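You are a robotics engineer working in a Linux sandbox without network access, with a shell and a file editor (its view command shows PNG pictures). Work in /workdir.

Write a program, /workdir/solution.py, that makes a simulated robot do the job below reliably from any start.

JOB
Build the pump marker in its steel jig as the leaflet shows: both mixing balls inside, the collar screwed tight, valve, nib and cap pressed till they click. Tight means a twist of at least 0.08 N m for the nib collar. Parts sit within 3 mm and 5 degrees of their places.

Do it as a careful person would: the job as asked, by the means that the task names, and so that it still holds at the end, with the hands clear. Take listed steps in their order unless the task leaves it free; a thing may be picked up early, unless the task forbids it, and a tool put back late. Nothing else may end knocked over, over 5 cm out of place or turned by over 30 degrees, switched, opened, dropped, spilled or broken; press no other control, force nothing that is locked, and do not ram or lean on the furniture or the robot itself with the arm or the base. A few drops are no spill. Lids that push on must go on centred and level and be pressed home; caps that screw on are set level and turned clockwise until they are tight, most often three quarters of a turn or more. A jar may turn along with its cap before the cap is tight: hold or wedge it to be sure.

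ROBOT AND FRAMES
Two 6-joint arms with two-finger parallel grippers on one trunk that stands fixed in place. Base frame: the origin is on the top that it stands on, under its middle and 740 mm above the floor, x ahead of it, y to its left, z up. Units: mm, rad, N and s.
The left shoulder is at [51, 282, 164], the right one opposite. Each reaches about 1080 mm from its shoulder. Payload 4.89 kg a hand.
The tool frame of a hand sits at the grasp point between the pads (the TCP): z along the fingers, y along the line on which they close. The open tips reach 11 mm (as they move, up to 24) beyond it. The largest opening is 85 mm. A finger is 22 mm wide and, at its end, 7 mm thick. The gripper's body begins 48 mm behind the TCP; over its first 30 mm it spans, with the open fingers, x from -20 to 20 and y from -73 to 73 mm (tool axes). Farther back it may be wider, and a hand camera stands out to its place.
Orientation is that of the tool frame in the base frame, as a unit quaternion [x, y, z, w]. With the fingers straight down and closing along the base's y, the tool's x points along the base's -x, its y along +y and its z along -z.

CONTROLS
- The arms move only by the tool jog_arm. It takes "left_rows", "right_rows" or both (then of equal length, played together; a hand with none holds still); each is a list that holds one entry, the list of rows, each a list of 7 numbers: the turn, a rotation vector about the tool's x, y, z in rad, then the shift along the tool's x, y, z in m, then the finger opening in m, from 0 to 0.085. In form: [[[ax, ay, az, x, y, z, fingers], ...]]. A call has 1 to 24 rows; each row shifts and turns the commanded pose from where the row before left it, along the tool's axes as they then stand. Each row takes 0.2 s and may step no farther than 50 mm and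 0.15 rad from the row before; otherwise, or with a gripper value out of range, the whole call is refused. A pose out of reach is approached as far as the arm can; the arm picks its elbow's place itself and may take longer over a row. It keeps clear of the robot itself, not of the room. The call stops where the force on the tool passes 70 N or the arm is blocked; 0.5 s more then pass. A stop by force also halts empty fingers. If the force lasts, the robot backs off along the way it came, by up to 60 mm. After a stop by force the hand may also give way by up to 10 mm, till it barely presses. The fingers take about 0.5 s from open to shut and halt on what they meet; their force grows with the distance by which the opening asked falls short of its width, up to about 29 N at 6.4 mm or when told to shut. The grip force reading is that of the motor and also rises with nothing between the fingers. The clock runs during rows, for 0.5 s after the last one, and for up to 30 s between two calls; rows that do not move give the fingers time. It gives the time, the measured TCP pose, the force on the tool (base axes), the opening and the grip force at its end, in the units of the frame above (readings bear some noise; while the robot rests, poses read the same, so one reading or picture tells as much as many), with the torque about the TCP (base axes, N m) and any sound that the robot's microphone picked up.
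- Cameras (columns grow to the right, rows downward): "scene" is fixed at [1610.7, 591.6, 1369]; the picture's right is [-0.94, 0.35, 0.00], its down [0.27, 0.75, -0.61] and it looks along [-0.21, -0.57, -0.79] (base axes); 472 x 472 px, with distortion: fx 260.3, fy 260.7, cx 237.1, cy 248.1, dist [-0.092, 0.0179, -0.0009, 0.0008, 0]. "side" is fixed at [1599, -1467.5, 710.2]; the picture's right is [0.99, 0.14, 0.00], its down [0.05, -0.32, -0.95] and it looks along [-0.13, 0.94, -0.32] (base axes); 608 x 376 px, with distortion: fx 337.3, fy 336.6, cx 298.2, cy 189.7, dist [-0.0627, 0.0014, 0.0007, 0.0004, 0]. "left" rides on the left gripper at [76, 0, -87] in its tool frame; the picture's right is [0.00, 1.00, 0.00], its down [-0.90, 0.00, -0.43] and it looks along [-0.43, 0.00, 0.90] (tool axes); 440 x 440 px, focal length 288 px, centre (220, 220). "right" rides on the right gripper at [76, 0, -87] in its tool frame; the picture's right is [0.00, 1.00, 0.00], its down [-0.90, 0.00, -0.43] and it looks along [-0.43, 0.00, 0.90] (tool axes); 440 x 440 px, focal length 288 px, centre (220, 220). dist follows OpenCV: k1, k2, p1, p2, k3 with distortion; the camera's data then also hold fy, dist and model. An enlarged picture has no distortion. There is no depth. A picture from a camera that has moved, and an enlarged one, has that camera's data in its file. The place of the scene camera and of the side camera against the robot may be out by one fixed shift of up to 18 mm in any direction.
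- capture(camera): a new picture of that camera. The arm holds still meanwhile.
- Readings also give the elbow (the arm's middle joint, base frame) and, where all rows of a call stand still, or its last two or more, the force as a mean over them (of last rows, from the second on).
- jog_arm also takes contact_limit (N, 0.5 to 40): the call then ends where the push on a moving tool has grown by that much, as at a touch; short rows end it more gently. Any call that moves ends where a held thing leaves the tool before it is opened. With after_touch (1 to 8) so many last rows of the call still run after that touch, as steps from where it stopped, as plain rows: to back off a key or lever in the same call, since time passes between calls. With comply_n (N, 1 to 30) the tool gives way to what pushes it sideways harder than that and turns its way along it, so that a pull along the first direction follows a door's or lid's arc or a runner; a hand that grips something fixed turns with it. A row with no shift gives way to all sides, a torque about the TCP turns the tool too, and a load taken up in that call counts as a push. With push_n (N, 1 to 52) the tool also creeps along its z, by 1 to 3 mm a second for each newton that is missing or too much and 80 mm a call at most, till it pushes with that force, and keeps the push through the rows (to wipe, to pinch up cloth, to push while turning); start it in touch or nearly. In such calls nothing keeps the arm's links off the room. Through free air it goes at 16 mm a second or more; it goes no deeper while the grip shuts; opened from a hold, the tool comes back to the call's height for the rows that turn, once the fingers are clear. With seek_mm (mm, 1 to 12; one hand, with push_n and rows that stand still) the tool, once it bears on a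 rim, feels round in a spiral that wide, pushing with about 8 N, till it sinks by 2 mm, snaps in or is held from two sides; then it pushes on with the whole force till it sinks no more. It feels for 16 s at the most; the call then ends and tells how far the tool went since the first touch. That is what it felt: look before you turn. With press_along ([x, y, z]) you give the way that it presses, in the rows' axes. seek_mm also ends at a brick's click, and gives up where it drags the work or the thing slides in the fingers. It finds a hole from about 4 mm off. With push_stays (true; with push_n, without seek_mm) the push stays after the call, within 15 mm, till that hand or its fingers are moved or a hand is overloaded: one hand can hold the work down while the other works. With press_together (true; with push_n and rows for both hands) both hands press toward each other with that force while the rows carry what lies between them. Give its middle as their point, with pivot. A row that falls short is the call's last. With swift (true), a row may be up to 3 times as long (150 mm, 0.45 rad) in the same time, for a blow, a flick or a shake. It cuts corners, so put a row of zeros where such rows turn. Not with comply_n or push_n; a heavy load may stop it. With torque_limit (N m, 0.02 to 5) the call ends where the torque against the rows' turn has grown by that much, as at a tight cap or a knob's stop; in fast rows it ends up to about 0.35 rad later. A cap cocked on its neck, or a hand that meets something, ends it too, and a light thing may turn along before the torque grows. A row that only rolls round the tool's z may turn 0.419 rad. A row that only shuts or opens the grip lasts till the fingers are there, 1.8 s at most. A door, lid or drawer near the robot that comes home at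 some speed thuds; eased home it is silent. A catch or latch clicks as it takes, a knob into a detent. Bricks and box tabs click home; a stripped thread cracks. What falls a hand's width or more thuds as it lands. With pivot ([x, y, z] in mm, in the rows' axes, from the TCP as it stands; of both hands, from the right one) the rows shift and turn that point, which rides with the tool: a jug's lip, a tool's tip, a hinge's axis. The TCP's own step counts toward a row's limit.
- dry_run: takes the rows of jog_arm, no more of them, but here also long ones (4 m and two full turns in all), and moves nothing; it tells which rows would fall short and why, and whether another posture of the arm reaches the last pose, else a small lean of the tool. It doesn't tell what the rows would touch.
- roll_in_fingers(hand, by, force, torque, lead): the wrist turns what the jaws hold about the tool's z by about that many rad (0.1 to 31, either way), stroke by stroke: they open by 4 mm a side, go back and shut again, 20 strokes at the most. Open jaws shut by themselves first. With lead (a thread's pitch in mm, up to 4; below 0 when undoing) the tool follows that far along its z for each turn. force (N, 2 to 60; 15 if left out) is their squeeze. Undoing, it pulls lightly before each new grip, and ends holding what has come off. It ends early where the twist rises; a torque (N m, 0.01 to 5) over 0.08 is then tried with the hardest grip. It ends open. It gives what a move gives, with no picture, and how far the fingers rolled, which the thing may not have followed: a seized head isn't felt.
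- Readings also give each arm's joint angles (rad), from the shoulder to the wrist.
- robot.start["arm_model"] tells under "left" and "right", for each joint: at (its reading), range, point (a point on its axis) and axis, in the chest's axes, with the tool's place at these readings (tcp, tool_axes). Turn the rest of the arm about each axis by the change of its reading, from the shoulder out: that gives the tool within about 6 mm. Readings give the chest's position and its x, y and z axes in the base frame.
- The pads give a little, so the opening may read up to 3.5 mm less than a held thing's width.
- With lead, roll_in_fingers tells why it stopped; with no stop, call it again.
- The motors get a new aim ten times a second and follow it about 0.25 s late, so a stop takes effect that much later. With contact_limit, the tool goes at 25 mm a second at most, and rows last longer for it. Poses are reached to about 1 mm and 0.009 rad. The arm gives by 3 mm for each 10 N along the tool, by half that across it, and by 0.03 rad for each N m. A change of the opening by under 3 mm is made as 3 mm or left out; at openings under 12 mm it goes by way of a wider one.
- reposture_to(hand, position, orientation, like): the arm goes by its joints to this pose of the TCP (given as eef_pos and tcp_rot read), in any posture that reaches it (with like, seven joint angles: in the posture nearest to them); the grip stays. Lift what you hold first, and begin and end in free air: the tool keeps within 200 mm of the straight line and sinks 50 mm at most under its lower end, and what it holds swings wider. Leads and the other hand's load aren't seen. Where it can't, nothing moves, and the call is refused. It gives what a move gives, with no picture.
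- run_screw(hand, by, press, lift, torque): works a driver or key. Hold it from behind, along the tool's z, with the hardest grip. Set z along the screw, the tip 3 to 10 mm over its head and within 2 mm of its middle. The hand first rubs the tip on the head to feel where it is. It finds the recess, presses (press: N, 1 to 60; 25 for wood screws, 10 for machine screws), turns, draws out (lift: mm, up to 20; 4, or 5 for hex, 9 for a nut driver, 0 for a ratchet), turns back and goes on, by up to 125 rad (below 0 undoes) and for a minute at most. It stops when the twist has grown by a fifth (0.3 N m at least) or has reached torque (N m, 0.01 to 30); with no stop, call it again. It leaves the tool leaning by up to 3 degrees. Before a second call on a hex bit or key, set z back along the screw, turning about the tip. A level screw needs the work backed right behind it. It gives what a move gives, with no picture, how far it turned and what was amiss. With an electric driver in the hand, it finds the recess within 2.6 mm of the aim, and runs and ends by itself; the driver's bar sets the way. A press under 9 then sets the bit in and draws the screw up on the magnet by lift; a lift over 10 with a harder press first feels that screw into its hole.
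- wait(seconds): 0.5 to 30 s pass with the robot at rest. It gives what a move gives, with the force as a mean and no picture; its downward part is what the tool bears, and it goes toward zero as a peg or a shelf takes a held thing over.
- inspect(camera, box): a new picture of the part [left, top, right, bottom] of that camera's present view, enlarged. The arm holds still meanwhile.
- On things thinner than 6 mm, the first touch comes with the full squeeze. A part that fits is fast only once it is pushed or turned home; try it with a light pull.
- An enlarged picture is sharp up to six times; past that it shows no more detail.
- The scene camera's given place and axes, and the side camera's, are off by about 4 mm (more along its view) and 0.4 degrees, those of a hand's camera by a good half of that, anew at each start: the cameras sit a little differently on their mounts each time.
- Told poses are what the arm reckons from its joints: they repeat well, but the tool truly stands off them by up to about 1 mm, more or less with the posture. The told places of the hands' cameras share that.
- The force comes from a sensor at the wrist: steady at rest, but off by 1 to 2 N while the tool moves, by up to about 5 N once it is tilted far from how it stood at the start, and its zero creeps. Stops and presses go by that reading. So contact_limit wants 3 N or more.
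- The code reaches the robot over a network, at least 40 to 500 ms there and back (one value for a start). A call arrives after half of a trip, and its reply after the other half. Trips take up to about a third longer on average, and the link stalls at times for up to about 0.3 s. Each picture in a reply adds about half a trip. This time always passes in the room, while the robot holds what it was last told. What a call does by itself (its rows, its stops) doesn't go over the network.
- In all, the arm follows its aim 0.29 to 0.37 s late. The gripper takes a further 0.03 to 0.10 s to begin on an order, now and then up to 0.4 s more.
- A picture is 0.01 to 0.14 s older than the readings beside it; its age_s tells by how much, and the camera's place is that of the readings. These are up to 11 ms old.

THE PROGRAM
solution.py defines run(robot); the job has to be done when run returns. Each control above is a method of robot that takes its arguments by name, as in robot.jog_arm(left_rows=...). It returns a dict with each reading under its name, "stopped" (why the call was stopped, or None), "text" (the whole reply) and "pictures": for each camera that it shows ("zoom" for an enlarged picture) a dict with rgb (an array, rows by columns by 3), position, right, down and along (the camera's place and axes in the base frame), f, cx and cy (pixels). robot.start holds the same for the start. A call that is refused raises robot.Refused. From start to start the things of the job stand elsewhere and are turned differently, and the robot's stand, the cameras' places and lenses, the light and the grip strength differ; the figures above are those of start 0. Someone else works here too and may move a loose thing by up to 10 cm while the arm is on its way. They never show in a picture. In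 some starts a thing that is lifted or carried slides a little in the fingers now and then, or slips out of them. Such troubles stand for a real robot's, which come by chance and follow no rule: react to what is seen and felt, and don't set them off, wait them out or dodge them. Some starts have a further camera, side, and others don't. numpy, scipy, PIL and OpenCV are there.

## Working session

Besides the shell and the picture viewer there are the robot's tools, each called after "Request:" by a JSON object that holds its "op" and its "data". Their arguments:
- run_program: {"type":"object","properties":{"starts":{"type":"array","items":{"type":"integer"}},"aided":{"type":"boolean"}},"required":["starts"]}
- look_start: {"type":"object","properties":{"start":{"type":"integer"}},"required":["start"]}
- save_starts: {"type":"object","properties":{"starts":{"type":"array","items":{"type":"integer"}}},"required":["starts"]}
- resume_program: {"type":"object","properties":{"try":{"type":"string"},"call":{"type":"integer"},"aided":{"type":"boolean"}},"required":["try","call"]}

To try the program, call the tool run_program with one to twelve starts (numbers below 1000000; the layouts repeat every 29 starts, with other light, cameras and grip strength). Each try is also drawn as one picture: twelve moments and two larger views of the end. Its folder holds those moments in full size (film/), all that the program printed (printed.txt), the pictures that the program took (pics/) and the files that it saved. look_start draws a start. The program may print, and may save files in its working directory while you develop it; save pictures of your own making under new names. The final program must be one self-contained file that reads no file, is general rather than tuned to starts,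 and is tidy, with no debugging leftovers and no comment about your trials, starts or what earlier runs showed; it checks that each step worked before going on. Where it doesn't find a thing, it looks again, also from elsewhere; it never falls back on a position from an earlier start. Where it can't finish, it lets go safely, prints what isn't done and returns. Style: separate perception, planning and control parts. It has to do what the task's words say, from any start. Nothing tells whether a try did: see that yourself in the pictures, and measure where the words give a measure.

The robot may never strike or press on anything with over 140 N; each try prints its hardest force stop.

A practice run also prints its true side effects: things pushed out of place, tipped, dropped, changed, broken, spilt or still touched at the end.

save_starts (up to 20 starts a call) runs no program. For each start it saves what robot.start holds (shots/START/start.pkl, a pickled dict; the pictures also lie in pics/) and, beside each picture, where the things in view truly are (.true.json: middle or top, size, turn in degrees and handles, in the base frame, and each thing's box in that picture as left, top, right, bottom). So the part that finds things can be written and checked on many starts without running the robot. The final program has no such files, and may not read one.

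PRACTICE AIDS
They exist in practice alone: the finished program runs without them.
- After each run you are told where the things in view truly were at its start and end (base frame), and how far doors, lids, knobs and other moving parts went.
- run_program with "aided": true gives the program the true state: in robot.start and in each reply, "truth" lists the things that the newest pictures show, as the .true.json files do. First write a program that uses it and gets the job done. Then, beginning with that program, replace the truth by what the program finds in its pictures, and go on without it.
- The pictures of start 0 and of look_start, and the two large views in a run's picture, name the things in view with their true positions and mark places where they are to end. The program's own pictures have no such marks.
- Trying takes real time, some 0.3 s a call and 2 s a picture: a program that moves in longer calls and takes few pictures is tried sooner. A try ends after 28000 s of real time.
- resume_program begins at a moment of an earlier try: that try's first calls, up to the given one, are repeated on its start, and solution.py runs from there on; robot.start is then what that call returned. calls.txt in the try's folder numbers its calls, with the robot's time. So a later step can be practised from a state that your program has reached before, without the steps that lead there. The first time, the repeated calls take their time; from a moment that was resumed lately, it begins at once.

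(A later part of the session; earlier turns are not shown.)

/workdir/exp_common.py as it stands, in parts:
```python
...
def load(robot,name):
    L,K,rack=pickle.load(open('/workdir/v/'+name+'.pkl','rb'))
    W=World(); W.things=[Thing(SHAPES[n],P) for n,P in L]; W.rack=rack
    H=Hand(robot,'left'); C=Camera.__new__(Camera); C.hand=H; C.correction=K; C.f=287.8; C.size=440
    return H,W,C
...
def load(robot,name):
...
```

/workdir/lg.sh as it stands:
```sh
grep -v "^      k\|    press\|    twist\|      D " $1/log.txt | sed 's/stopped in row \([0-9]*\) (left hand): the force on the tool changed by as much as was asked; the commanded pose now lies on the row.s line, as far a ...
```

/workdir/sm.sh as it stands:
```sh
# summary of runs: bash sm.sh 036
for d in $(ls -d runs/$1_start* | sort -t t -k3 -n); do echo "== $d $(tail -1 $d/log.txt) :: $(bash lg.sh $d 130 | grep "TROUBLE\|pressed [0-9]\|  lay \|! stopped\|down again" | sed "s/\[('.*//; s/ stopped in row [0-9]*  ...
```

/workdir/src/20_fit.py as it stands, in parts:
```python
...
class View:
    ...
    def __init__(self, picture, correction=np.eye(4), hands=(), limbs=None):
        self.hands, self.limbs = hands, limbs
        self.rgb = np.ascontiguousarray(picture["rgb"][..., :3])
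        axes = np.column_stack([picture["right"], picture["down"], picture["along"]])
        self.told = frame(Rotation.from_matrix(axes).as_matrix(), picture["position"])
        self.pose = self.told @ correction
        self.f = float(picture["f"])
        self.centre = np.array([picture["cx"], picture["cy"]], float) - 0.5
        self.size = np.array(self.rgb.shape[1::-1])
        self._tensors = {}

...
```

Request:
{"op": "run_program", "data": {"starts": [18,19,20,21,22,23,24,25,26,27,28], "aided": true}}

```text
start 18: the program ran to its end; ended at 700 s after 357 calls; force stops 0; side effects: none; picture: runs/038_start18/film.png
truly, at the start (base frame, mm): steel marker jig middle [566.0, -129.0, 15.0], turned -24.0 degrees; marker barrel middle [551.0, 308.0, 14.0], turned 1.0 degrees; mixing ball middle [546.0, 167.0, 14.0], turned 36.0 degrees; mixing ball middle [622.0, 76.0, 6.0], turned 124.0 degrees; pump valve middle [451.0, 42.0, 11.0], turned 127.0 degrees; nib collar middle [560.0, 47.0, 23.0], turned -90.0 degrees; pump marker cap middle [416.0, 164.0, 16.0], turned -163.0 degrees; marker parts board middle [540.0, 135.0, 8.0], turned 90.0 degrees; pump marker leaflet middle [291.0, -35.0, 133.0], turned 87.0 degrees
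truly, at the end (base frame, mm): steel marker jig middle [566.0, -129.0, 15.0], turned -24.0 degrees; marker barrel middle [566.0, -129.0, 56.0], turned -86.0 degrees; mixing ball middle [561.0, -130.0, 16.0], turned -76.0 degrees; mixing ball middle [571.0, -129.0, 22.0], turned -134.0 degrees; pump valve middle [566.0, -129.0, 104.0], turned 26.0 degrees; nib collar middle [566.0, -129.0, 114.0], turned 50.0 degrees; felt nib middle [566.0, -129.0, 137.0], turned 176.0 degrees; pump marker cap middle [566.0, -129.0, 135.0], turned 179.0 degrees; pump marker leaflet middle [291.0, -35.0, 133.0], turned 87.0 degrees; marker parts board middle [540.0, 135.0, 8.0], turned 90.0 degrees
The marker is built.

start 19: the program ran to its end; ended at 791 s after 366 calls; force stops 0; side effects: none; picture: runs/038_start19/film.png
truly, at the start (base frame, mm): steel marker jig middle [430.0, -45.0, 15.0], turned 76.0 degrees; marker barrel middle [427.0, 89.0, 58.0], turned -138.0 degrees; mixing ball middle [577.0, 233.0, 6.0], turned -9.0 degrees; mixing ball middle [523.0, 125.0, 14.0], turned -170.0 degrees; pump valve middle [490.0, 130.0, 19.0], turned 92.0 degrees; nib collar middle [334.0, 294.0, 15.0], turned -6.0 degrees; felt nib middle [493.0, 318.0, 8.0], turned -84.0 degrees; pump marker cap middle [555.0, 120.0, 24.0], turned -178.0 degrees; marker parts board middle [490.0, 185.0, 8.0], turned 90.0 degrees; pump marker leaflet middle [252.0, -27.0, 133.0], turned 90.0 degrees
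truly, at the end (base frame, mm): steel marker jig middle [430.0, -45.0, 15.0], turned 76.0 degrees; marker barrel middle [430.0, -45.0, 56.0], turned -165.0 degrees; pump valve middle [430.0, -45.0, 104.0], turned 11.0 degrees; nib collar middle [430.0, -45.0, 114.0], turned -40.0 degrees; felt nib middle [430.0, -45.0, 137.0], turned -70.0 degrees; pump marker cap middle [430.0, -45.0, 135.0], turned -16.0 degrees; pump marker leaflet middle [252.0, -27.0, 133.0], turned 90.0 degrees; marker parts board middle [490.0, 185.0, 8.0], turned 90.0 degrees
The marker is built.

start 20: the program ran to its end; ended at 753 s after 349 calls; force stops 0; side effects: none; picture: runs/038_start20/film.png
truly, at the start (base frame, mm): steel marker jig middle [383.0, -110.0, 15.0], turned 65.0 degrees; marker barrel middle [441.0, 72.0, 58.0], turned -116.0 degrees; mixing ball middle [378.0, 249.0, 6.0], turned -167.0 degrees; mixing ball middle [506.0, 193.0, 14.0], turned 85.0 degrees; pump valve middle [461.0, 171.0, 19.0], turned -82.0 degrees; nib collar middle [393.0, 199.0, 23.0], turned -30.0 degrees; felt nib middle [345.0, 161.0, 8.0], turned -35.0 degrees; pump marker cap middle [359.0, 54.0, 20.0], turned 134.0 degrees; marker parts board middle [451.0, 128.0, 8.0], turned 89.0 degrees; pump marker leaflet middle [193.0, -54.0, 133.0], turned 92.0 degrees
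truly, at the end (base frame, mm): steel marker jig middle [383.0, -110.0, 15.0], turned 63.0 degrees; marker barrel middle [383.0, -110.0, 56.0], turned -118.0 degrees; pump valve middle [383.0, -110.0, 104.0], turned -140.0 degrees; nib collar middle [383.0, -110.0, 114.0], turned -25.0 degrees; felt nib middle [383.0, -110.0, 137.0], turned -173.0 degrees; pump marker cap middle [383.0, -110.0, 135.0], turned 92.0 degrees; pump marker leaflet middle [193.0, -54.0, 133.0], turned 92.0 degrees; marker parts board middle [451.0, 128.0, 8.0], turned 89.0 degrees
The marker is built.

start 21: the program ran to its end; ended at 654 s after 348 calls; force stops 0; side effects: none; picture: runs/038_start21/film.png
truly, at the start (base frame, mm): steel marker jig middle [534.0, -42.0, 15.0], turned 165.0 degrees; marker barrel middle [562.0, 63.0, 58.0], turned -104.0 degrees; mixing ball middle [621.0, 178.0, 6.0], turned 156.0 degrees; pump valve middle [542.0, 121.0, 19.0], turned 67.0 degrees; nib collar middle [547.0, 209.0, 23.0], turned -132.0 degrees; felt nib middle [459.0, 75.0, 14.0], turned -180.0 degrees; pump marker cap middle [496.0, 229.0, 24.0], turned 5.0 degrees; pump marker leaflet middle [305.0, -11.0, 133.0], turned 88.0 degrees; marker parts board middle [540.0, 135.0, 8.0], turned 90.0 degrees
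truly, at the end (base frame, mm): steel marker jig middle [534.0, -42.0, 15.0], turned 165.0 degrees; marker barrel middle [534.0, -42.0, 56.0], turned -135.0 degrees; mixing ball middle [538.0, -46.0, 16.0], turned 29.0 degrees; mixing ball middle [531.0, -39.0, 22.0], turned 79.0 degrees; pump valve middle [534.0, -42.0, 104.0], turned -24.0 degrees; nib collar middle [534.0, -42.0, 114.0], turned 55.0 degrees; felt nib middle [534.0, -42.0, 137.0], turned 73.0 degrees; pump marker cap middle [534.0, -42.0, 135.0], turned 74.0 degrees; pump marker leaflet middle [305.0, -11.0, 133.0], turned 88.0 degrees; marker parts board middle [540.0, 135.0, 8.0], turned 90.0 degrees
The marker is built.

start 22: the program ran to its end; ended at 784 s after 413 calls; force stops 0; side effects: none; picture: runs/038_start22/film.png
truly, at the start (base frame, mm): steel marker jig middle [475.0, 27.0, 15.0], turned -89.0 degrees; marker barrel middle [342.0, 36.0, 14.0], turned 63.0 degrees; mixing ball middle [524.0, 211.0, 6.0], turned -119.0 degrees; mixing ball middle [371.0, 255.0, 14.0], turned -79.0 degrees; pump valve middle [369.0, 216.0, 19.0], turned -99.0 degrees; nib collar middle [447.0, 172.0, 23.0], turned -66.0 degrees; felt nib middle [403.0, 262.0, 16.0], turned -176.0 degrees; pump marker cap middle [536.0, 295.0, 16.0], turned 31.0 degrees; marker parts board middle [440.0, 185.0, 8.0], turned 90.0 degrees; pump marker leaflet middle [193.0, -32.0, 133.0], turned 86.0 degrees
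truly, at the end (base frame, mm): steel marker jig middle [475.0, 27.0, 15.0], turned -89.0 degrees; marker barrel middle [475.0, 27.0, 56.0], turned -151.0 degrees; mixing ball middle [479.0, 25.0, 16.0], turned 125.0 degrees; mixing ball middle [471.0, 29.0, 24.0], turned -59.0 degrees; pump valve middle [475.0, 27.0, 104.0], turned -175.0 degrees; nib collar middle [475.0, 27.0, 114.0], turned -30.0 degrees; felt nib middle [475.0, 27.0, 137.0], turned 22.0 degrees; pump marker cap middle [475.0, 27.0, 135.0], turned 56.0 degrees; marker parts board middle [440.0, 185.0, 8.0], turned 90.0 degrees; pump marker leaflet middle [193.0, -32.0, 133.0], turned 86.0 degrees
The marker is built.

start 23: the program ran to its end; ended at 817 s after 414 calls; force stops 0; side effects: none; picture: runs/038_start23/film.png
truly, at the start (base frame, mm): steel marker jig middle [395.0, -19.0, 15.0], turned 86.0 degrees; marker barrel middle [443.0, 252.0, 58.0], turned -11.0 degrees; mixing ball middle [515.0, 370.0, 6.0], turned 26.0 degrees; mixing ball middle [601.0, 175.0, 6.0], turned -93.0 degrees; pump valve middle [355.0, 142.0, 11.0], turned -91.0 degrees; nib collar middle [460.0, 182.0, 23.0], turned -93.0 degrees; felt nib middle [483.0, 295.0, 13.0], turned 77.0 degrees; pump marker cap middle [367.0, 260.0, 24.0], turned 172.0 degrees; marker parts board middle [440.0, 185.0, 8.0], turned 90.0 degrees; pump marker leaflet middle [215.0, 7.0, 133.0], turned 89.0 degrees
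truly, at the end (base frame, mm): steel marker jig middle [395.0, -19.0, 15.0], turned 85.0 degrees; marker barrel middle [395.0, -19.0, 56.0], turned -36.0 degrees; nib collar middle [395.0, -19.0, 114.0], turned 97.0 degrees; felt nib middle [395.0, -19.0, 137.0], turned 46.0 degrees; pump marker cap middle [-155.0, 298.0, 16.0], turned 176.0 degrees
Stopped, because the cap is not to be seen. Not done: cap pressed on.

start 24: the program ran to its end; ended at 1062 s after 537 calls; force stops 0; side effects: none; picture: runs/038_start24/film.png
truly, at the start (base frame, mm): steel marker jig middle [443.0, 1.0, 15.0], turned -152.0 degrees; marker barrel middle [371.0, 171.0, 58.0], turned 1.0 degrees; mixing ball middle [351.0, 274.0, 6.0], turned -138.0 degrees; mixing ball middle [526.0, 318.0, 6.0], turned 172.0 degrees; pump valve middle [428.0, 348.0, 11.0], turned 4.0 degrees; nib collar middle [491.0, 196.0, 23.0], turned 88.0 degrees; felt nib middle [527.0, 265.0, 8.0], turned -91.0 degrees; pump marker cap middle [404.0, 289.0, 24.0], turned 16.0 degrees; marker parts board middle [440.0, 235.0, 8.0], turned 90.0 degrees; pump marker leaflet middle [194.0, 41.0, 133.0], turned 88.0 degrees
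truly, at the end (base frame, mm): steel marker jig middle [443.0, 1.0, 15.0], turned -152.0 degrees; marker barrel middle [443.0, 1.0, 56.0], turned -35.0 degrees; pump valve middle [443.0, 1.0, 104.0], turned -105.0 degrees; nib collar middle [443.0, 1.0, 114.0], turned 175.0 degrees; felt nib middle [528.0, 270.0, 8.0], turned 0.0 degrees; pump marker cap middle [404.0, 289.0, 24.0], turned 16.0 degrees; marker parts board middle [440.0, 235.0, 8.0], turned 90.0 degrees; pump marker leaflet middle [200.0, 43.0, 133.0], turned 87.0 degrees
Stopped, because the fingers missed the nib. Not done: nib pressed in, cap pressed on.

start 25: the program ran to its end; ended at 858 s after 416 calls; force stops 0; side effects: none; picture: runs/038_start25/film.png
truly, at the start (base frame, mm): steel marker jig middle [484.0, -115.0, 15.0], turned -151.0 degrees; marker barrel middle [473.0, -16.0, 14.0], turned -3.0 degrees; mixing ball middle [577.0, 247.0, 6.0], turned 84.0 degrees; mixing ball middle [617.0, 242.0, 6.0], turned -109.0 degrees; pump valve middle [594.0, 86.0, 19.0], turned -161.0 degrees; nib collar middle [531.0, 73.0, 23.0], turned -153.0 degrees; felt nib middle [547.0, 157.0, 16.0], turned -27.0 degrees; pump marker cap middle [513.0, 228.0, 23.0], turned -45.0 degrees; marker parts board middle [540.0, 135.0, 8.0], turned 90.0 degrees; pump marker leaflet middle [297.0, -24.0, 133.0], turned 90.0 degrees
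truly, at the end (base frame, mm): steel marker jig middle [484.0, -115.0, 15.0], turned -151.0 degrees; marker barrel middle [484.0, -115.0, 56.0], turned -91.0 degrees; pump valve middle [485.0, -119.0, 111.0], turned -176.0 degrees; nib collar middle [531.0, 73.0, 23.0], turned -153.0 degrees; felt nib middle [547.0, 157.0, 16.0], turned -27.0 degrees; pump marker cap middle [513.0, 228.0, 23.0], turned -45.0 degrees; pump marker leaflet middle [297.0, -24.0, 133.0], turned 90.0 degrees; marker parts board middle [540.0, 135.0, 8.0], turned 90.0 degrees
truly, parts that move: first print browser page turns from -55 (shut) to 55 (open) degrees: -44 at the start, -44 to -44 on the way, -44 at the end
Stopped, because the valve is not to be seen. Not done: valve pressed in, collar screwed tight, nib pressed in, cap pressed on.

start 26: the program ran to its end; ended at 917 s after 442 calls; force stops 0; side effects: none; picture: runs/038_start26/film.png
truly, at the start (base frame, mm): steel marker jig middle [518.0, -62.0, 15.0], turned 76.0 degrees; marker barrel middle [467.0, 196.0, 58.0], turned 76.0 degrees; mixing ball middle [489.0, 102.0, 14.0], turned -14.0 degrees; mixing ball middle [492.0, 272.0, 14.0], turned -149.0 degrees; pump valve middle [404.0, 193.0, 11.0], turned 12.0 degrees; nib collar middle [575.0, 131.0, 19.0], turned -5.0 degrees; felt nib middle [548.0, 196.0, 16.0], turned 121.0 degrees; pump marker cap middle [427.0, 147.0, 24.0], turned -43.0 degrees; marker parts board middle [490.0, 185.0, 8.0], turned 90.0 degrees; pump marker leaflet middle [241.0, 5.0, 133.0], turned 88.0 degrees
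truly, at the end (base frame, mm): steel marker jig middle [518.0, -62.0, 15.0], turned 76.0 degrees; marker barrel middle [518.0, -62.0, 56.0], turned 16.0 degrees; pump valve middle [518.0, -62.0, 104.0], turned -78.0 degrees; nib collar middle [518.0, -62.0, 114.0], turned -41.0 degrees; felt nib middle [518.0, -62.0, 137.0], turned 52.0 degrees; pump marker cap middle [518.0, -62.0, 135.0], turned -34.0 degrees; pump marker leaflet middle [241.0, 5.0, 133.0], turned 88.0 degrees; marker parts board middle [490.0, 185.0, 8.0], turned 90.0 degrees
The marker is built.

start 27: the program ran to its end; ended at 938 s after 477 calls; force stops 0; side effects: none; picture: runs/038_start27/film.png
truly, at the start (base frame, mm): steel marker jig middle [495.0, -71.0, 15.0], turned -133.0 degrees; marker barrel middle [510.0, 198.0, 58.0], turned 22.0 degrees; mixing ball middle [406.0, 96.0, 6.0], turned 85.0 degrees; mixing ball middle [606.0, 216.0, 6.0], turned 128.0 degrees; pump valve middle [598.0, 136.0, 19.0], turned 89.0 degrees; nib collar middle [451.0, 173.0, 21.0], turned -177.0 degrees; felt nib middle [563.0, 311.0, 8.0], turned 47.0 degrees; pump marker cap middle [455.0, 335.0, 16.0], turned -83.0 degrees; marker parts board middle [528.0, 165.0, 8.0], turned 96.0 degrees; pump marker leaflet middle [305.0, -16.0, 133.0], turned 91.0 degrees
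truly, at the end (base frame, mm): steel marker jig middle [495.0, -71.0, 15.0], turned -133.0 degrees; marker barrel middle [495.0, -71.0, 56.0], turned -13.0 degrees; nib collar middle [495.0, -71.0, 114.0], turned 110.0 degrees; felt nib middle [495.0, -71.0, 137.0], turned 58.0 degrees; pump marker cap middle [495.0, -71.0, 135.0], turned 43.0 degrees; pump marker leaflet middle [305.0, -16.0, 133.0], turned 91.0 degrees; marker parts board middle [528.0, 165.0, 8.0], turned 96.0 degrees
The marker is built.

start 28: the program ran to its end; ended at 366 s after 198 calls; force stops 0; side effects: none; picture: runs/038_start28/film.png
truly, at the start (base frame, mm): steel marker jig middle [384.0, -82.0, 15.0], turned -155.0 degrees; marker barrel middle [323.0, 77.0, 34.0], turned -73.0 degrees; mixing ball middle [506.0, 285.0, 14.0], turned -19.0 degrees; pump valve middle [455.0, 103.0, 19.0], turned 58.0 degrees; nib collar middle [401.0, 201.0, 23.0], turned -137.0 degrees; felt nib middle [455.0, 142.0, 16.0], turned -125.0 degrees; pump marker cap middle [400.0, 250.0, 32.0], turned 90.0 degrees; marker parts board middle [440.0, 185.0, 8.0], turned 90.0 degrees; pump marker leaflet middle [198.0, -2.0, 133.0], turned 89.0 degrees
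truly, at the end (base frame, mm): steel marker jig middle [384.0, -82.0, 15.0], turned -155.0 degrees; marker barrel middle [384.0, -82.0, 56.0], turned -155.0 degrees; mixing ball middle [191.0, 232.0, 6.0], turned -77.0 degrees; pump valve middle [455.0, 103.0, 19.0], turned 58.0 degrees; nib collar middle [401.0, 201.0, 23.0], turned -137.0 degrees; felt nib middle [455.0, 142.0, 16.0], turned -125.0 degrees; pump marker cap middle [400.0, 250.0, 32.0], turned 90.0 degrees; marker parts board middle [440.0, 185.0, 8.0], turned 90.0 degrees; pump marker leaflet middle [201.0, -1.0, 133.0], turned 89.0 degrees; address label middle [257.0, 495.0, -155.0], turned 90.0 degrees; label feeder middle [219.0, 495.0, -192.0], turned 90.0 degrees
Stopped, because the arm stopped: stopped in row 1 (left hand): the arm was blocked (arm near the robot's body); the commanded pose is now the measured one. Not done: second ball in the barrel, valve pressed in, collar screwed tight, nib pressed in, cap pressed on.
```

```bash
cd /workdir; bash sm.sh 038 500; bash lg.sh runs/038_start23 200 | sed -n '/STEP cap/,$p' | grep -v "others" | cut -c1-200 | head -30
```

```text
== runs/038_start18 END 700.4 856 :: lay|again 6.74|P93.04 snap 13.1|P120.64 snap 18.2|P110.24 snap 23.9|
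== runs/038_start19 END 790.6 960 :: TROUBLE the valve is no longer where it was |P93.54 snap 16.9|again 98.4|again 122.03|P121.04 snap 18.3|P110.74 snap 21.9|
== runs/038_start20 END 752.7 944 :: P92.84 snap 13.4|    ! the held thing left the tool|TROUBLE the collar slipped out of the fingers |P120.54 snap 17.2|P109.94 snap 21.9|
== runs/038_start21 END 654.2 903 :: P92.94 snap 22.6|P120.54 snap 19.0|again 112.34|P109.84 snap 25.2|
== runs/038_start22 END 784.4 1029 :: TROUBLE the barrel is no longer where it was |P93.74 snap 13.3|again 109.18|again 108.8|again 108.81|TROUBLE the collar does not go into its place |lay|P121.24 snap 17.5|P111.04 snap 16.0|
== runs/038_start23 END 816.1 1012 :: P93.34 snap 15.3|P120.64 snap 17.5|TROUBLE the cap is not to be seen |TROUBLE the cap is not to be seen |TROUBLE the cap is not to be seen |
== runs/038_start24 END 1061.5 1229 :: again 16.18|P93.44 snap 14.5|again 97.74|TROUBLE the fingers missed the nib |TROUBLE the fingers missed the nib |TROUBLE the fingers missed the nib |TROUBLE the fingers missed the nib |TROUBLE the fingers missed the nib |TROUBLE the fingers missed the nib |TROUBLE the fingers missed the nib |TROUBLE the fingers missed the nib |TROUBLE the fingers missed the nib |
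== runs/038_start25 END 856.5 966 :: TROUBLE the valve does not sit straight on the stack |TROUBLE the valve does not sit straight on the stack |TROUBLE the valve does not sit straight on the stack |TROUBLE the valve does not sit straight on the stack |TROUBLE the valve does not sit straight on the stack |TROUBLE the valve does not sit straight on the stack |TROUBLE the valve is not to be seen |
== runs/038_start26 END 916.4 1124 :: again 10.42|P92.84 snap 21.0|    ! the held thing left the tool|TROUBLE the collar slipped out of the fingers |    ! the held thing left the tool|TROUBLE the collar slipped out of the fingers |P120.14 snap 19.3|P109.74 snap 25.0|
== runs/038_start27 END 938.0 1122 :: P93.34 snap 10.7|    ! the held thing left the tool|TROUBLE the collar slipped out of the fingers |    ! the held thing left the tool|TROUBLE the collar slipped out of the fingers |again 122.04|P120.54 snap 17.1|TROUBLE the cap is no longer where it was |P110.34 snap 14.5|
== runs/038_start28 END 365.8 421 :: TROUBLE there is no free way for the arm |TROUBLE the fingers missed the ball |    ! the arm was blocked (arm near the robot's body)|TROUBLE the arm stopped: the arm was blocked (arm near the robot's body)|    ! the arm was blocked (arm near the robot's body)|    ! the arm was blocked (arm near the robot's body)|TROUBLE the arm stopped: the arm was blocked (arm near the robot's body)|    ! the arm was blocked (arm near the robot's body)|    ! the arm was blocked (arm near the robot's body)|TROUB
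STEP cap pressed on 585.3 774
 close cap 3 [366.29, 261.07, 25.1] -> [369.71, 261.91, 20.37] [-0.04, -0.98, -0.2] 0.08 0.0
 survey 9 [('board', [439.0, 185.0, 0.0], 0.93), ('leaflet', [309.0, 7.0, 0.0], 0.94), ('jig', [394.0, -19.0, 15.0], 0.0), ('barrel', [394.0, -19.0, 56.0], 0.55), ('valve', [394.0, -19.0, 104.0], 0.63
 survey 15 [('board', [439.0, 185.0, 0.0], 0.93), ('leaflet', [309.0, 7.0, 0.0], 0.94), ('jig', [394.0, -19.0, 15.0], 0.0), ('barrel', [394.0, -19.0, 56.0], 0.55), ('valve', [394.0, -19.0, 104.0], 0.6
 survey 23 [('board', [439.0, 185.0, 0.0], 0.93), ('leaflet', [309.0, 7.0, 0.0], 0.94), ('jig', [394.0, -19.0, 15.0], 0.0), ('barrel', [394.0, -19.0, 56.0], 0.55), ('valve', [394.0, -19.0, 104.0], 0.6
TROUBLE the cap is not to be seen [('jig', [395.0, -19.0, 15.0], 0), ('barrel', [395.0, -19.0, 56.0], 0), ('ball', [390.0, -18.0, 16.0], 79), ('collar', [395.0, -19.0, 114.0], 0), ('nib', [395.0, -19.
 survey 9 [('board', [439.0, 185.0, 0.0], 0.93), ('leaflet', [309.0, 7.0, 0.0], 0.93), ('jig', [394.0, -19.0, 15.0], 0.0), ('barrel', [394.0, -19.0, 56.0], 0.55), ('valve', [394.0, -19.0, 104.0], 0.63
 survey 15 [('board', [439.0, 185.0, 0.0], 0.93), ('leaflet', [309.0, 7.0, 0.0], 0.93), ('jig', [394.0, -19.0, 15.0], 0.0), ('barrel', [394.0, -19.0, 56.0], 0.55), ('valve', [394.0, -19.0, 104.0], 0.6
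 survey 23 [('board', [439.0, 185.0, 0.0], 0.93), ('leaflet', [309.0, 6.0, 0.0], 0.94), ('jig', [394.0, -19.0, 15.0], 0.0), ('barrel', [394.0, -19.0, 56.0], 0.55), ('valve', [394.0, -19.0, 104.0], 0.6
TROUBLE the cap is not to be seen [('jig', [395.0, -19.0, 15.0], 0), ('barrel', [395.0, -19.0, 56.0], 0), ('ball', [390.0, -18.0, 16.0], 79), ('collar', [395.0, -19.0, 114.0], 0), ('nib', [395.0, -19.
 survey 9 [('board', [439.0, 185.0, 0.0], 0.93), ('leaflet', [309.0, 7.0, 0.0], 0.94), ('jig', [394.0, -19.0, 15.0], 0.0), ('barrel', [394.0, -19.0, 56.0], 0.55), ('valve', [394.0, -19.0, 104.0], 0.63
 survey 15 [('board', [439.0, 185.0, 0.0], 0.93), ('leaflet', [309.0, 7.0, 0.0], 0.94), ('jig', [394.0, -19.0, 15.0], 0.0), ('barrel', [394.0, -19.0, 56.0], 0.55), ('valve', [394.0, -19.0, 104.0], 0.6
 survey 23 [('board', [439.0, 185.0, 0.0], 0.93), ('leaflet', [309.0, 6.0, 0.0], 0.94), ('jig', [394.0, -19.0, 15.0], 0.0), ('barrel', [394.0, -19.0, 56.0], 0.55), ('valve', [394.0, -19.0, 104.0], 0.6
TROUBLE the cap is not to be seen [('jig', [395.0, -19.0, 15.0], 0), ('barrel', [395.0, -19.0, 56.0], 0), ('ball', [390.0, -18.0, 16.0], 79), ('collar', [395.0, -19.0, 114.0], 0), ('nib', [395.0, -19.
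END 816.1 1012
```

```bash
cd /workdir && ls runs/038_start23/pics | head -5; ls runs/038_start23/pics | wc -l; head -5 runs/038_start23/calls.txt | cut -c1-300; bash lg.sh runs/038_start23 330 | grep "survey\|STEP\|take\|close" | head -30 | cut -c1-420
```

```text
000_left.json
000_left.png
000_right.json
000_right.png
000_scene.json
372
1 2.9 s jog_arm
2 4.4 s jog_arm
3 6.1 s jog_arm
4 6.3 s inspect
5 6.8 s inspect
 survey 9 [('board', [441.0, 185.0, 0.0], 0.87), ('leaflet', [306.0, 12.0, 0.0], 0.93), ('jig', [396.0, -18.0, 15.0], 0.0), ('barrel', [444.0, 253.0, 58.0], 0.36), ('cap', [368.0, 261.0, 25.0], 0.65), ('valve', [356.0, 143.0, 11.0], 0.58), ('collar', [461.0, 183.0, 23.0], 0.47), ('nib', [484.0, 296.0, 13.0], 0.75), ('ball', [601
 survey 9 [('board', [439.0, 185.0, 0.0], 0.85), ('leaflet', [309.0, 7.0, 0.0], 0.93), ('jig', [394.0, -19.0, 15.0], 0.0), ('barrel', [442.0, 253.0, 58.0], 0.38), ('cap', [366.0, 261.0, 25.0], 0.64), ('valve', [354.0, 143.0, 11.0], 0.57), ('collar', [459.0, 183.0, 23.0], 0.46), ('nib', [482.0, 296.0, 13.0], 0.73), ('ball', [599.
STEP barrel in the jig 50.5 102
 close barrel 3 [442.4, 252.59, 57.52] -> [442.49, 252.28, 57.27] [-0.0, -0.0, 1.0] 0.68 0.68
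  take barrel [442.48, 252.28, 93.57] [0.0, 0.0, -1.0] [-0.98, 0.2, -0.0] 28.3 46.3
STEP first ball in the barrel 116.5 172
 close ball 3 [599.41, 173.34, 6.0] -> [600.14, 175.52, 5.92] [0.0, 0.0, 1.0] 0.61 0.61
  take ball [600.14, 175.52, 27.0] [-0.0, -0.0, -1.0] [-0.97, 0.26, 0.0] 12.0 30.0
STEP second ball in the barrel 185.3 235
 close ball 2 [514.71, 369.52, 6.0] -> [514.6, 370.71, 5.63] [0.0, -0.0, 1.0] 0.55 0.55
  take ball [514.6, 370.71, 27.0] [-0.0, 0.0, -1.0] [-0.97, -0.26, 0.0] 12.0 30.0
STEP valve pressed in 239.1 288
 close valve 3 [354.16, 142.88, 11.2] -> [354.48, 142.59, 10.94] [0.0, 0.0, 1.0] 0.65 0.22
  take valve [354.51, 142.64, 40.01] [-0.0, -0.0, -1.0] [-0.87, 0.5, 0.0] 14.9 32.9
STEP collar screwed tight 321.8 394
 close collar 3 [459.3, 182.67, 23.04] -> [457.36, 182.69, 23.46] [-0.03, -0.99, -0.16] 0.58 0.38
  take collar [457.41, 184.08, 38.59] [0.02, 0.63, -0.77] [-0.03, -0.77, -0.63] 31.7 49.7
STEP nib pressed in 487.2 643
 close nib 3 [482.39, 296.02, 12.91] -> [482.47, 295.9, 12.57] [-0.29, -0.89, 0.34] 0.73 0.27
  take nib [477.47, 280.67, 35.37] [0.06, 0.17, -0.98] [-0.31, -0.93, -0.18] 16 34
STEP cap pressed on 585.3 774
 close cap 3 [366.29, 261.07, 25.1] -> [369.71, 261.91, 20.37] [-0.04, -0.98, -0.2] 0.08 0.0
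 survey 9 [('board', [439.0, 185.0, 0.0], 0.93), ('leaflet', [309.0, 7.0, 0.0], 0.94), ('jig', [394.0, -19.0, 15.0], 0.0), ('barrel', [394.0, -19.0, 56.0], 0.55), ('valve', [394.0, -19.0, 104.0], 0.63), ('collar', [394.0, -19.0, 114.0], 0.58), ('nib', [394.0, -19.0, 137.0], 0.81)]
 survey 15 [('board', [439.0, 185.0, 0.0], 0.93), ('leaflet', [309.0, 7.0, 0.0], 0.94), ('jig', [394.0, -19.0, 15.0], 0.0), ('barrel', [394.0, -19.0, 56.0], 0.55), ('valve', [394.0, -19.0, 104.0], 0.63), ('collar', [394.0, -19.0, 114.0], 0.58), ('nib', [394.0, -19.0, 137.0], 0.81)]
 survey 23 [('board', [439.0, 185.0, 0.0], 0.93), ('leaflet', [309.0, 7.0, 0.0], 0.94), ('jig', [394.0, -19.0, 15.0], 0.0), ('barrel', [394.0, -19.0, 56.0], 0.55), ('valve', [394.0, -19.0, 104.0], 0.63), ('collar', [394.0, -19.0, 114.0], 0.58), ('nib', [394.0, -19.0, 137.0], 0.81)]
 survey 9 [('board', [439.0, 185.0, 0.0], 0.93), ('leaflet', [309.0, 7.0, 0.0], 0.93), ('jig', [394.0, -19.0, 15.0], 0.0), ('barrel', [394.0, -19.0, 56.0], 0.55), ('valve', [394.0, -19.0, 104.0], 0.63), ('collar', [394.0, -19.0, 114.0], 0.58), ('nib', [394.0, -19.0, 137.0], 0.81)]
 survey 15 [('board', [439.0, 185.0, 0.0], 0.93), ('leaflet', [309.0, 7.0, 0.0], 0.93), ('jig', [394.0, -19.0, 15.0], 0.0), ('barrel', [394.0, -19.0, 56.0], 0.55), ('valve', [394.0, -19.0, 104.0], 0.63), ('collar', [394.0, -19.0, 114.0], 0.58), ('nib', [394.0, -19.0, 137.0], 0.81)]
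 survey 23 [('board', [439.0, 185.0, 0.0], 0.93), ('leaflet', [309.0, 6.0, 0.0], 0.94), ('jig', [394.0, -19.0, 15.0], 0.0), ('barrel', [394.0, -19.0, 56.0], 0.55), ('valve', [394.0, -19.0, 104.0], 0.63), ('collar', [394.0, -19.0, 114.0], 0.58), ('nib', [394.0, -19.0, 137.0], 0.81)]
 survey 9 [('board', [439.0, 185.0, 0.0], 0.93), ('leaflet', [309.0, 7.0, 0.0], 0.94), ('jig', [394.0, -19.0, 15.0], 0.0), ('barrel', [394.0, -19.0, 56.0], 0.55), ('valve', [394.0, -19.0, 104.0], 0.63), ('collar', [394.0, -19.0, 114.0], 0.58), ('nib', [394.0, -19.0, 137.0], 0.81)]
 survey 15 [('board', [439.0, 185.0, 0.0], 0.93), ('leaflet', [309.0, 7.0, 0.0], 0.94), ('jig', [394.0, -19.0, 15.0], 0.0), ('barrel', [394.0, -19.0, 56.0], 0.55), ('valve', [394.0, -19.0, 104.0], 0.63), ('collar', [394.0, -19.0, 114.0], 0.58), ('nib', [394.0, -19.0, 137.0], 0.81)]
```

```bash
cd /workdir && cat runs/038_start23/pics/$(ls runs/038_start23/pics | grep json | sed -n 20p) | cut -c1-600; cat > trace.py <<'EOF'
# trace.py run x y z radius [first last] : crops round a point from every picture that shows it
import sys,glob,json,cv2,numpy as np
d=sys.argv[1]; P=np.array(list(map(float,sys.argv[2:5]))); R=float(sys.argv[5]); lo,hi=(int(sys.argv[6]),int(sys.argv[7])) if len(sys.argv)>7 else (0,9999); ims=[]
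for f in sorted(glob.glob(d+'/pics/*.json')):
    if 'true' in f: continue
    n=int(f.split('/')[-1].split('_')[0])
    if not lo<=n<=hi: continue
    c=json.load(open(f)); c=c.get('camera',c) if isinstance(c.get('camera'),dict) else c
    q=P-np.array(c['position']); x,y,z=(q@np.array(c[k]) for k in ('right','down','along'))
    if z<50: continue
    im=cv2.imread(f[:-5]+'.png'); u,v=c['cx']+c['f']*x/z,c['cy']+c['f']*y/z
    if not(5<u<im.shape[1]-5 and 5<v<im.shape[0]-5): continue
    s=50/(c['f']*R/z); im=cv2.warpAffine(im,np.array([[s,0,50-s*u],[0,s,50-s*v]]),(100,100)); cv2.putText(im,str(n),(1,10),0,.38,(0,255,255),1); ims.append(im)
while len(ims)%12: ims.append(np.zeros((100,100,3),np.uint8))
cv2.imwrite('v/a.png',np.vstack([np.hstack(ims[k:k+12]) for k in range(0,len(ims),12)])); print(len(ims))
EOF
python3 trace.py runs/038_start23 367 260 24 45
```

```text
{"position": [442.6, 81.8, 282.2], "right": [-1.0, 0.0016, 0.0014], "down": [0.0021, 0.7001, 0.714], "along": [0.0001, 0.714, -0.7001], "f": 904.6, "cx": 216.9, "cy": 348.9, "age_s": 0.027}
36
```

View /workdir/v/a.png

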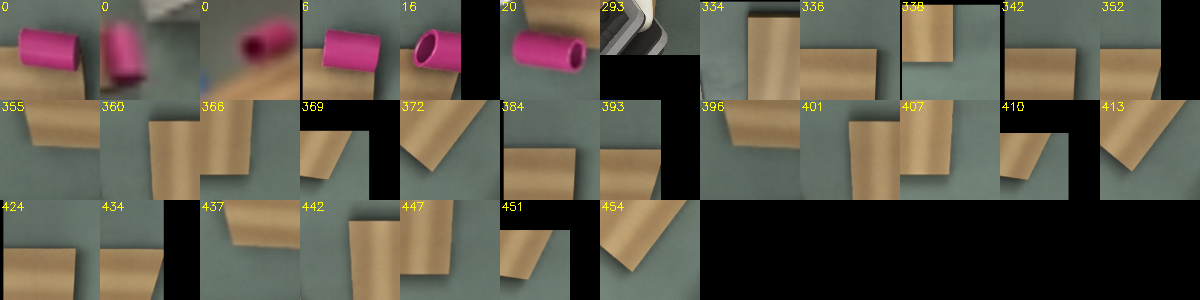

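```bash
cd /workdir && wc -l src/* && bash sm.sh 038 200
```

```text
   126 src/00_base.py
   268 src/10_shapes.py
   187 src/20_fit.py
   291 src/22_search.py
    35 src/24_survey.py
    48 src/26_calibrate.py
    96 src/28_measure.py
   189 src/40_arm.py
   181 src/45_grasp.py
    49 src/47_regrasp.py
    54 src/48_looks.py
   159 src/50_control.py
    27 src/55_camera.py
   206 src/57_scout.py
   311 src/60_job.py
  2227 total
== runs/038_start18 END 700.4 856 :: lay|again 6.74|P93.04 snap 13.1|P120.64 snap 18.2|P110.24 snap 23.9|
== runs/038_start19 END 790.6 960 :: TROUBLE the valve is no longer where it was |P93.54 snap 16.9|again 98.4|again 122.03|P121.04 snap 18.3|P110.74 snap 21.9|
== runs/038_start20 END 752.7 944 :: P92.84 snap 13.4|    ! the held thing left the tool|TROUBLE the collar slipped out of the fingers |P120.54 snap 17.2|P109.94 snap 21.9|
== runs/038_start21 END 654.2 903 :: P92.94 snap 22.6|P120.54 snap 19.0|again 112.34|P109.84 snap 25.2|
== runs/038_start22 END 784.4 1029 :: TROUBLE the barrel is no longer where it was |P93.74 snap 13.3|again 109.18|again 108.8|again 108.81|TROUBLE the collar does not go into its place |lay|P121.24 snap 17.5|P111.04 snap 16.0|
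== runs/038_start23 END 816.1 1012 :: P93.34 snap 15.3|P120.64 snap 17.5|TROUBLE the cap is not to be seen |TROUBLE the cap is not to be seen |TROUBLE the cap is not to be seen |
== runs/038_start24 END 1061.5 1229 :: again 16.18|P93.44 snap 14.5|again 97.74|TROUBLE the fingers missed the nib |TROUBLE the fingers missed the nib |TROUBLE the fingers missed the nib |TROUBLE the fingers missed the nib |TROUBLE the fin
== runs/038_start25 END 856.5 966 :: TROUBLE the valve does not sit straight on the stack |TROUBLE the valve does not sit straight on the stack |TROUBLE the valve does not sit straight on the stack |TROUBLE the valve does not sit straigh
== runs/038_start26 END 916.4 1124 :: again 10.42|P92.84 snap 21.0|    ! the held thing left the tool|TROUBLE the collar slipped out of the fingers |    ! the held thing left the tool|TROUBLE the collar slipped out of the fingers |P120.14
== runs/038_start27 END 938.0 1122 :: P93.34 snap 10.7|    ! the held thing left the tool|TROUBLE the collar slipped out of the fingers |    ! the held thing left the tool|TROUBLE the collar slipped out of the fingers |again 122.04|P120.5
== runs/038_start28 END 365.8 421 :: TROUBLE there is no free way for the arm |TROUBLE the fingers missed the ball |    ! the arm was blocked (arm near the robot's body)|TROUBLE the arm stopped: the arm was blocked (arm near the robot's 
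```

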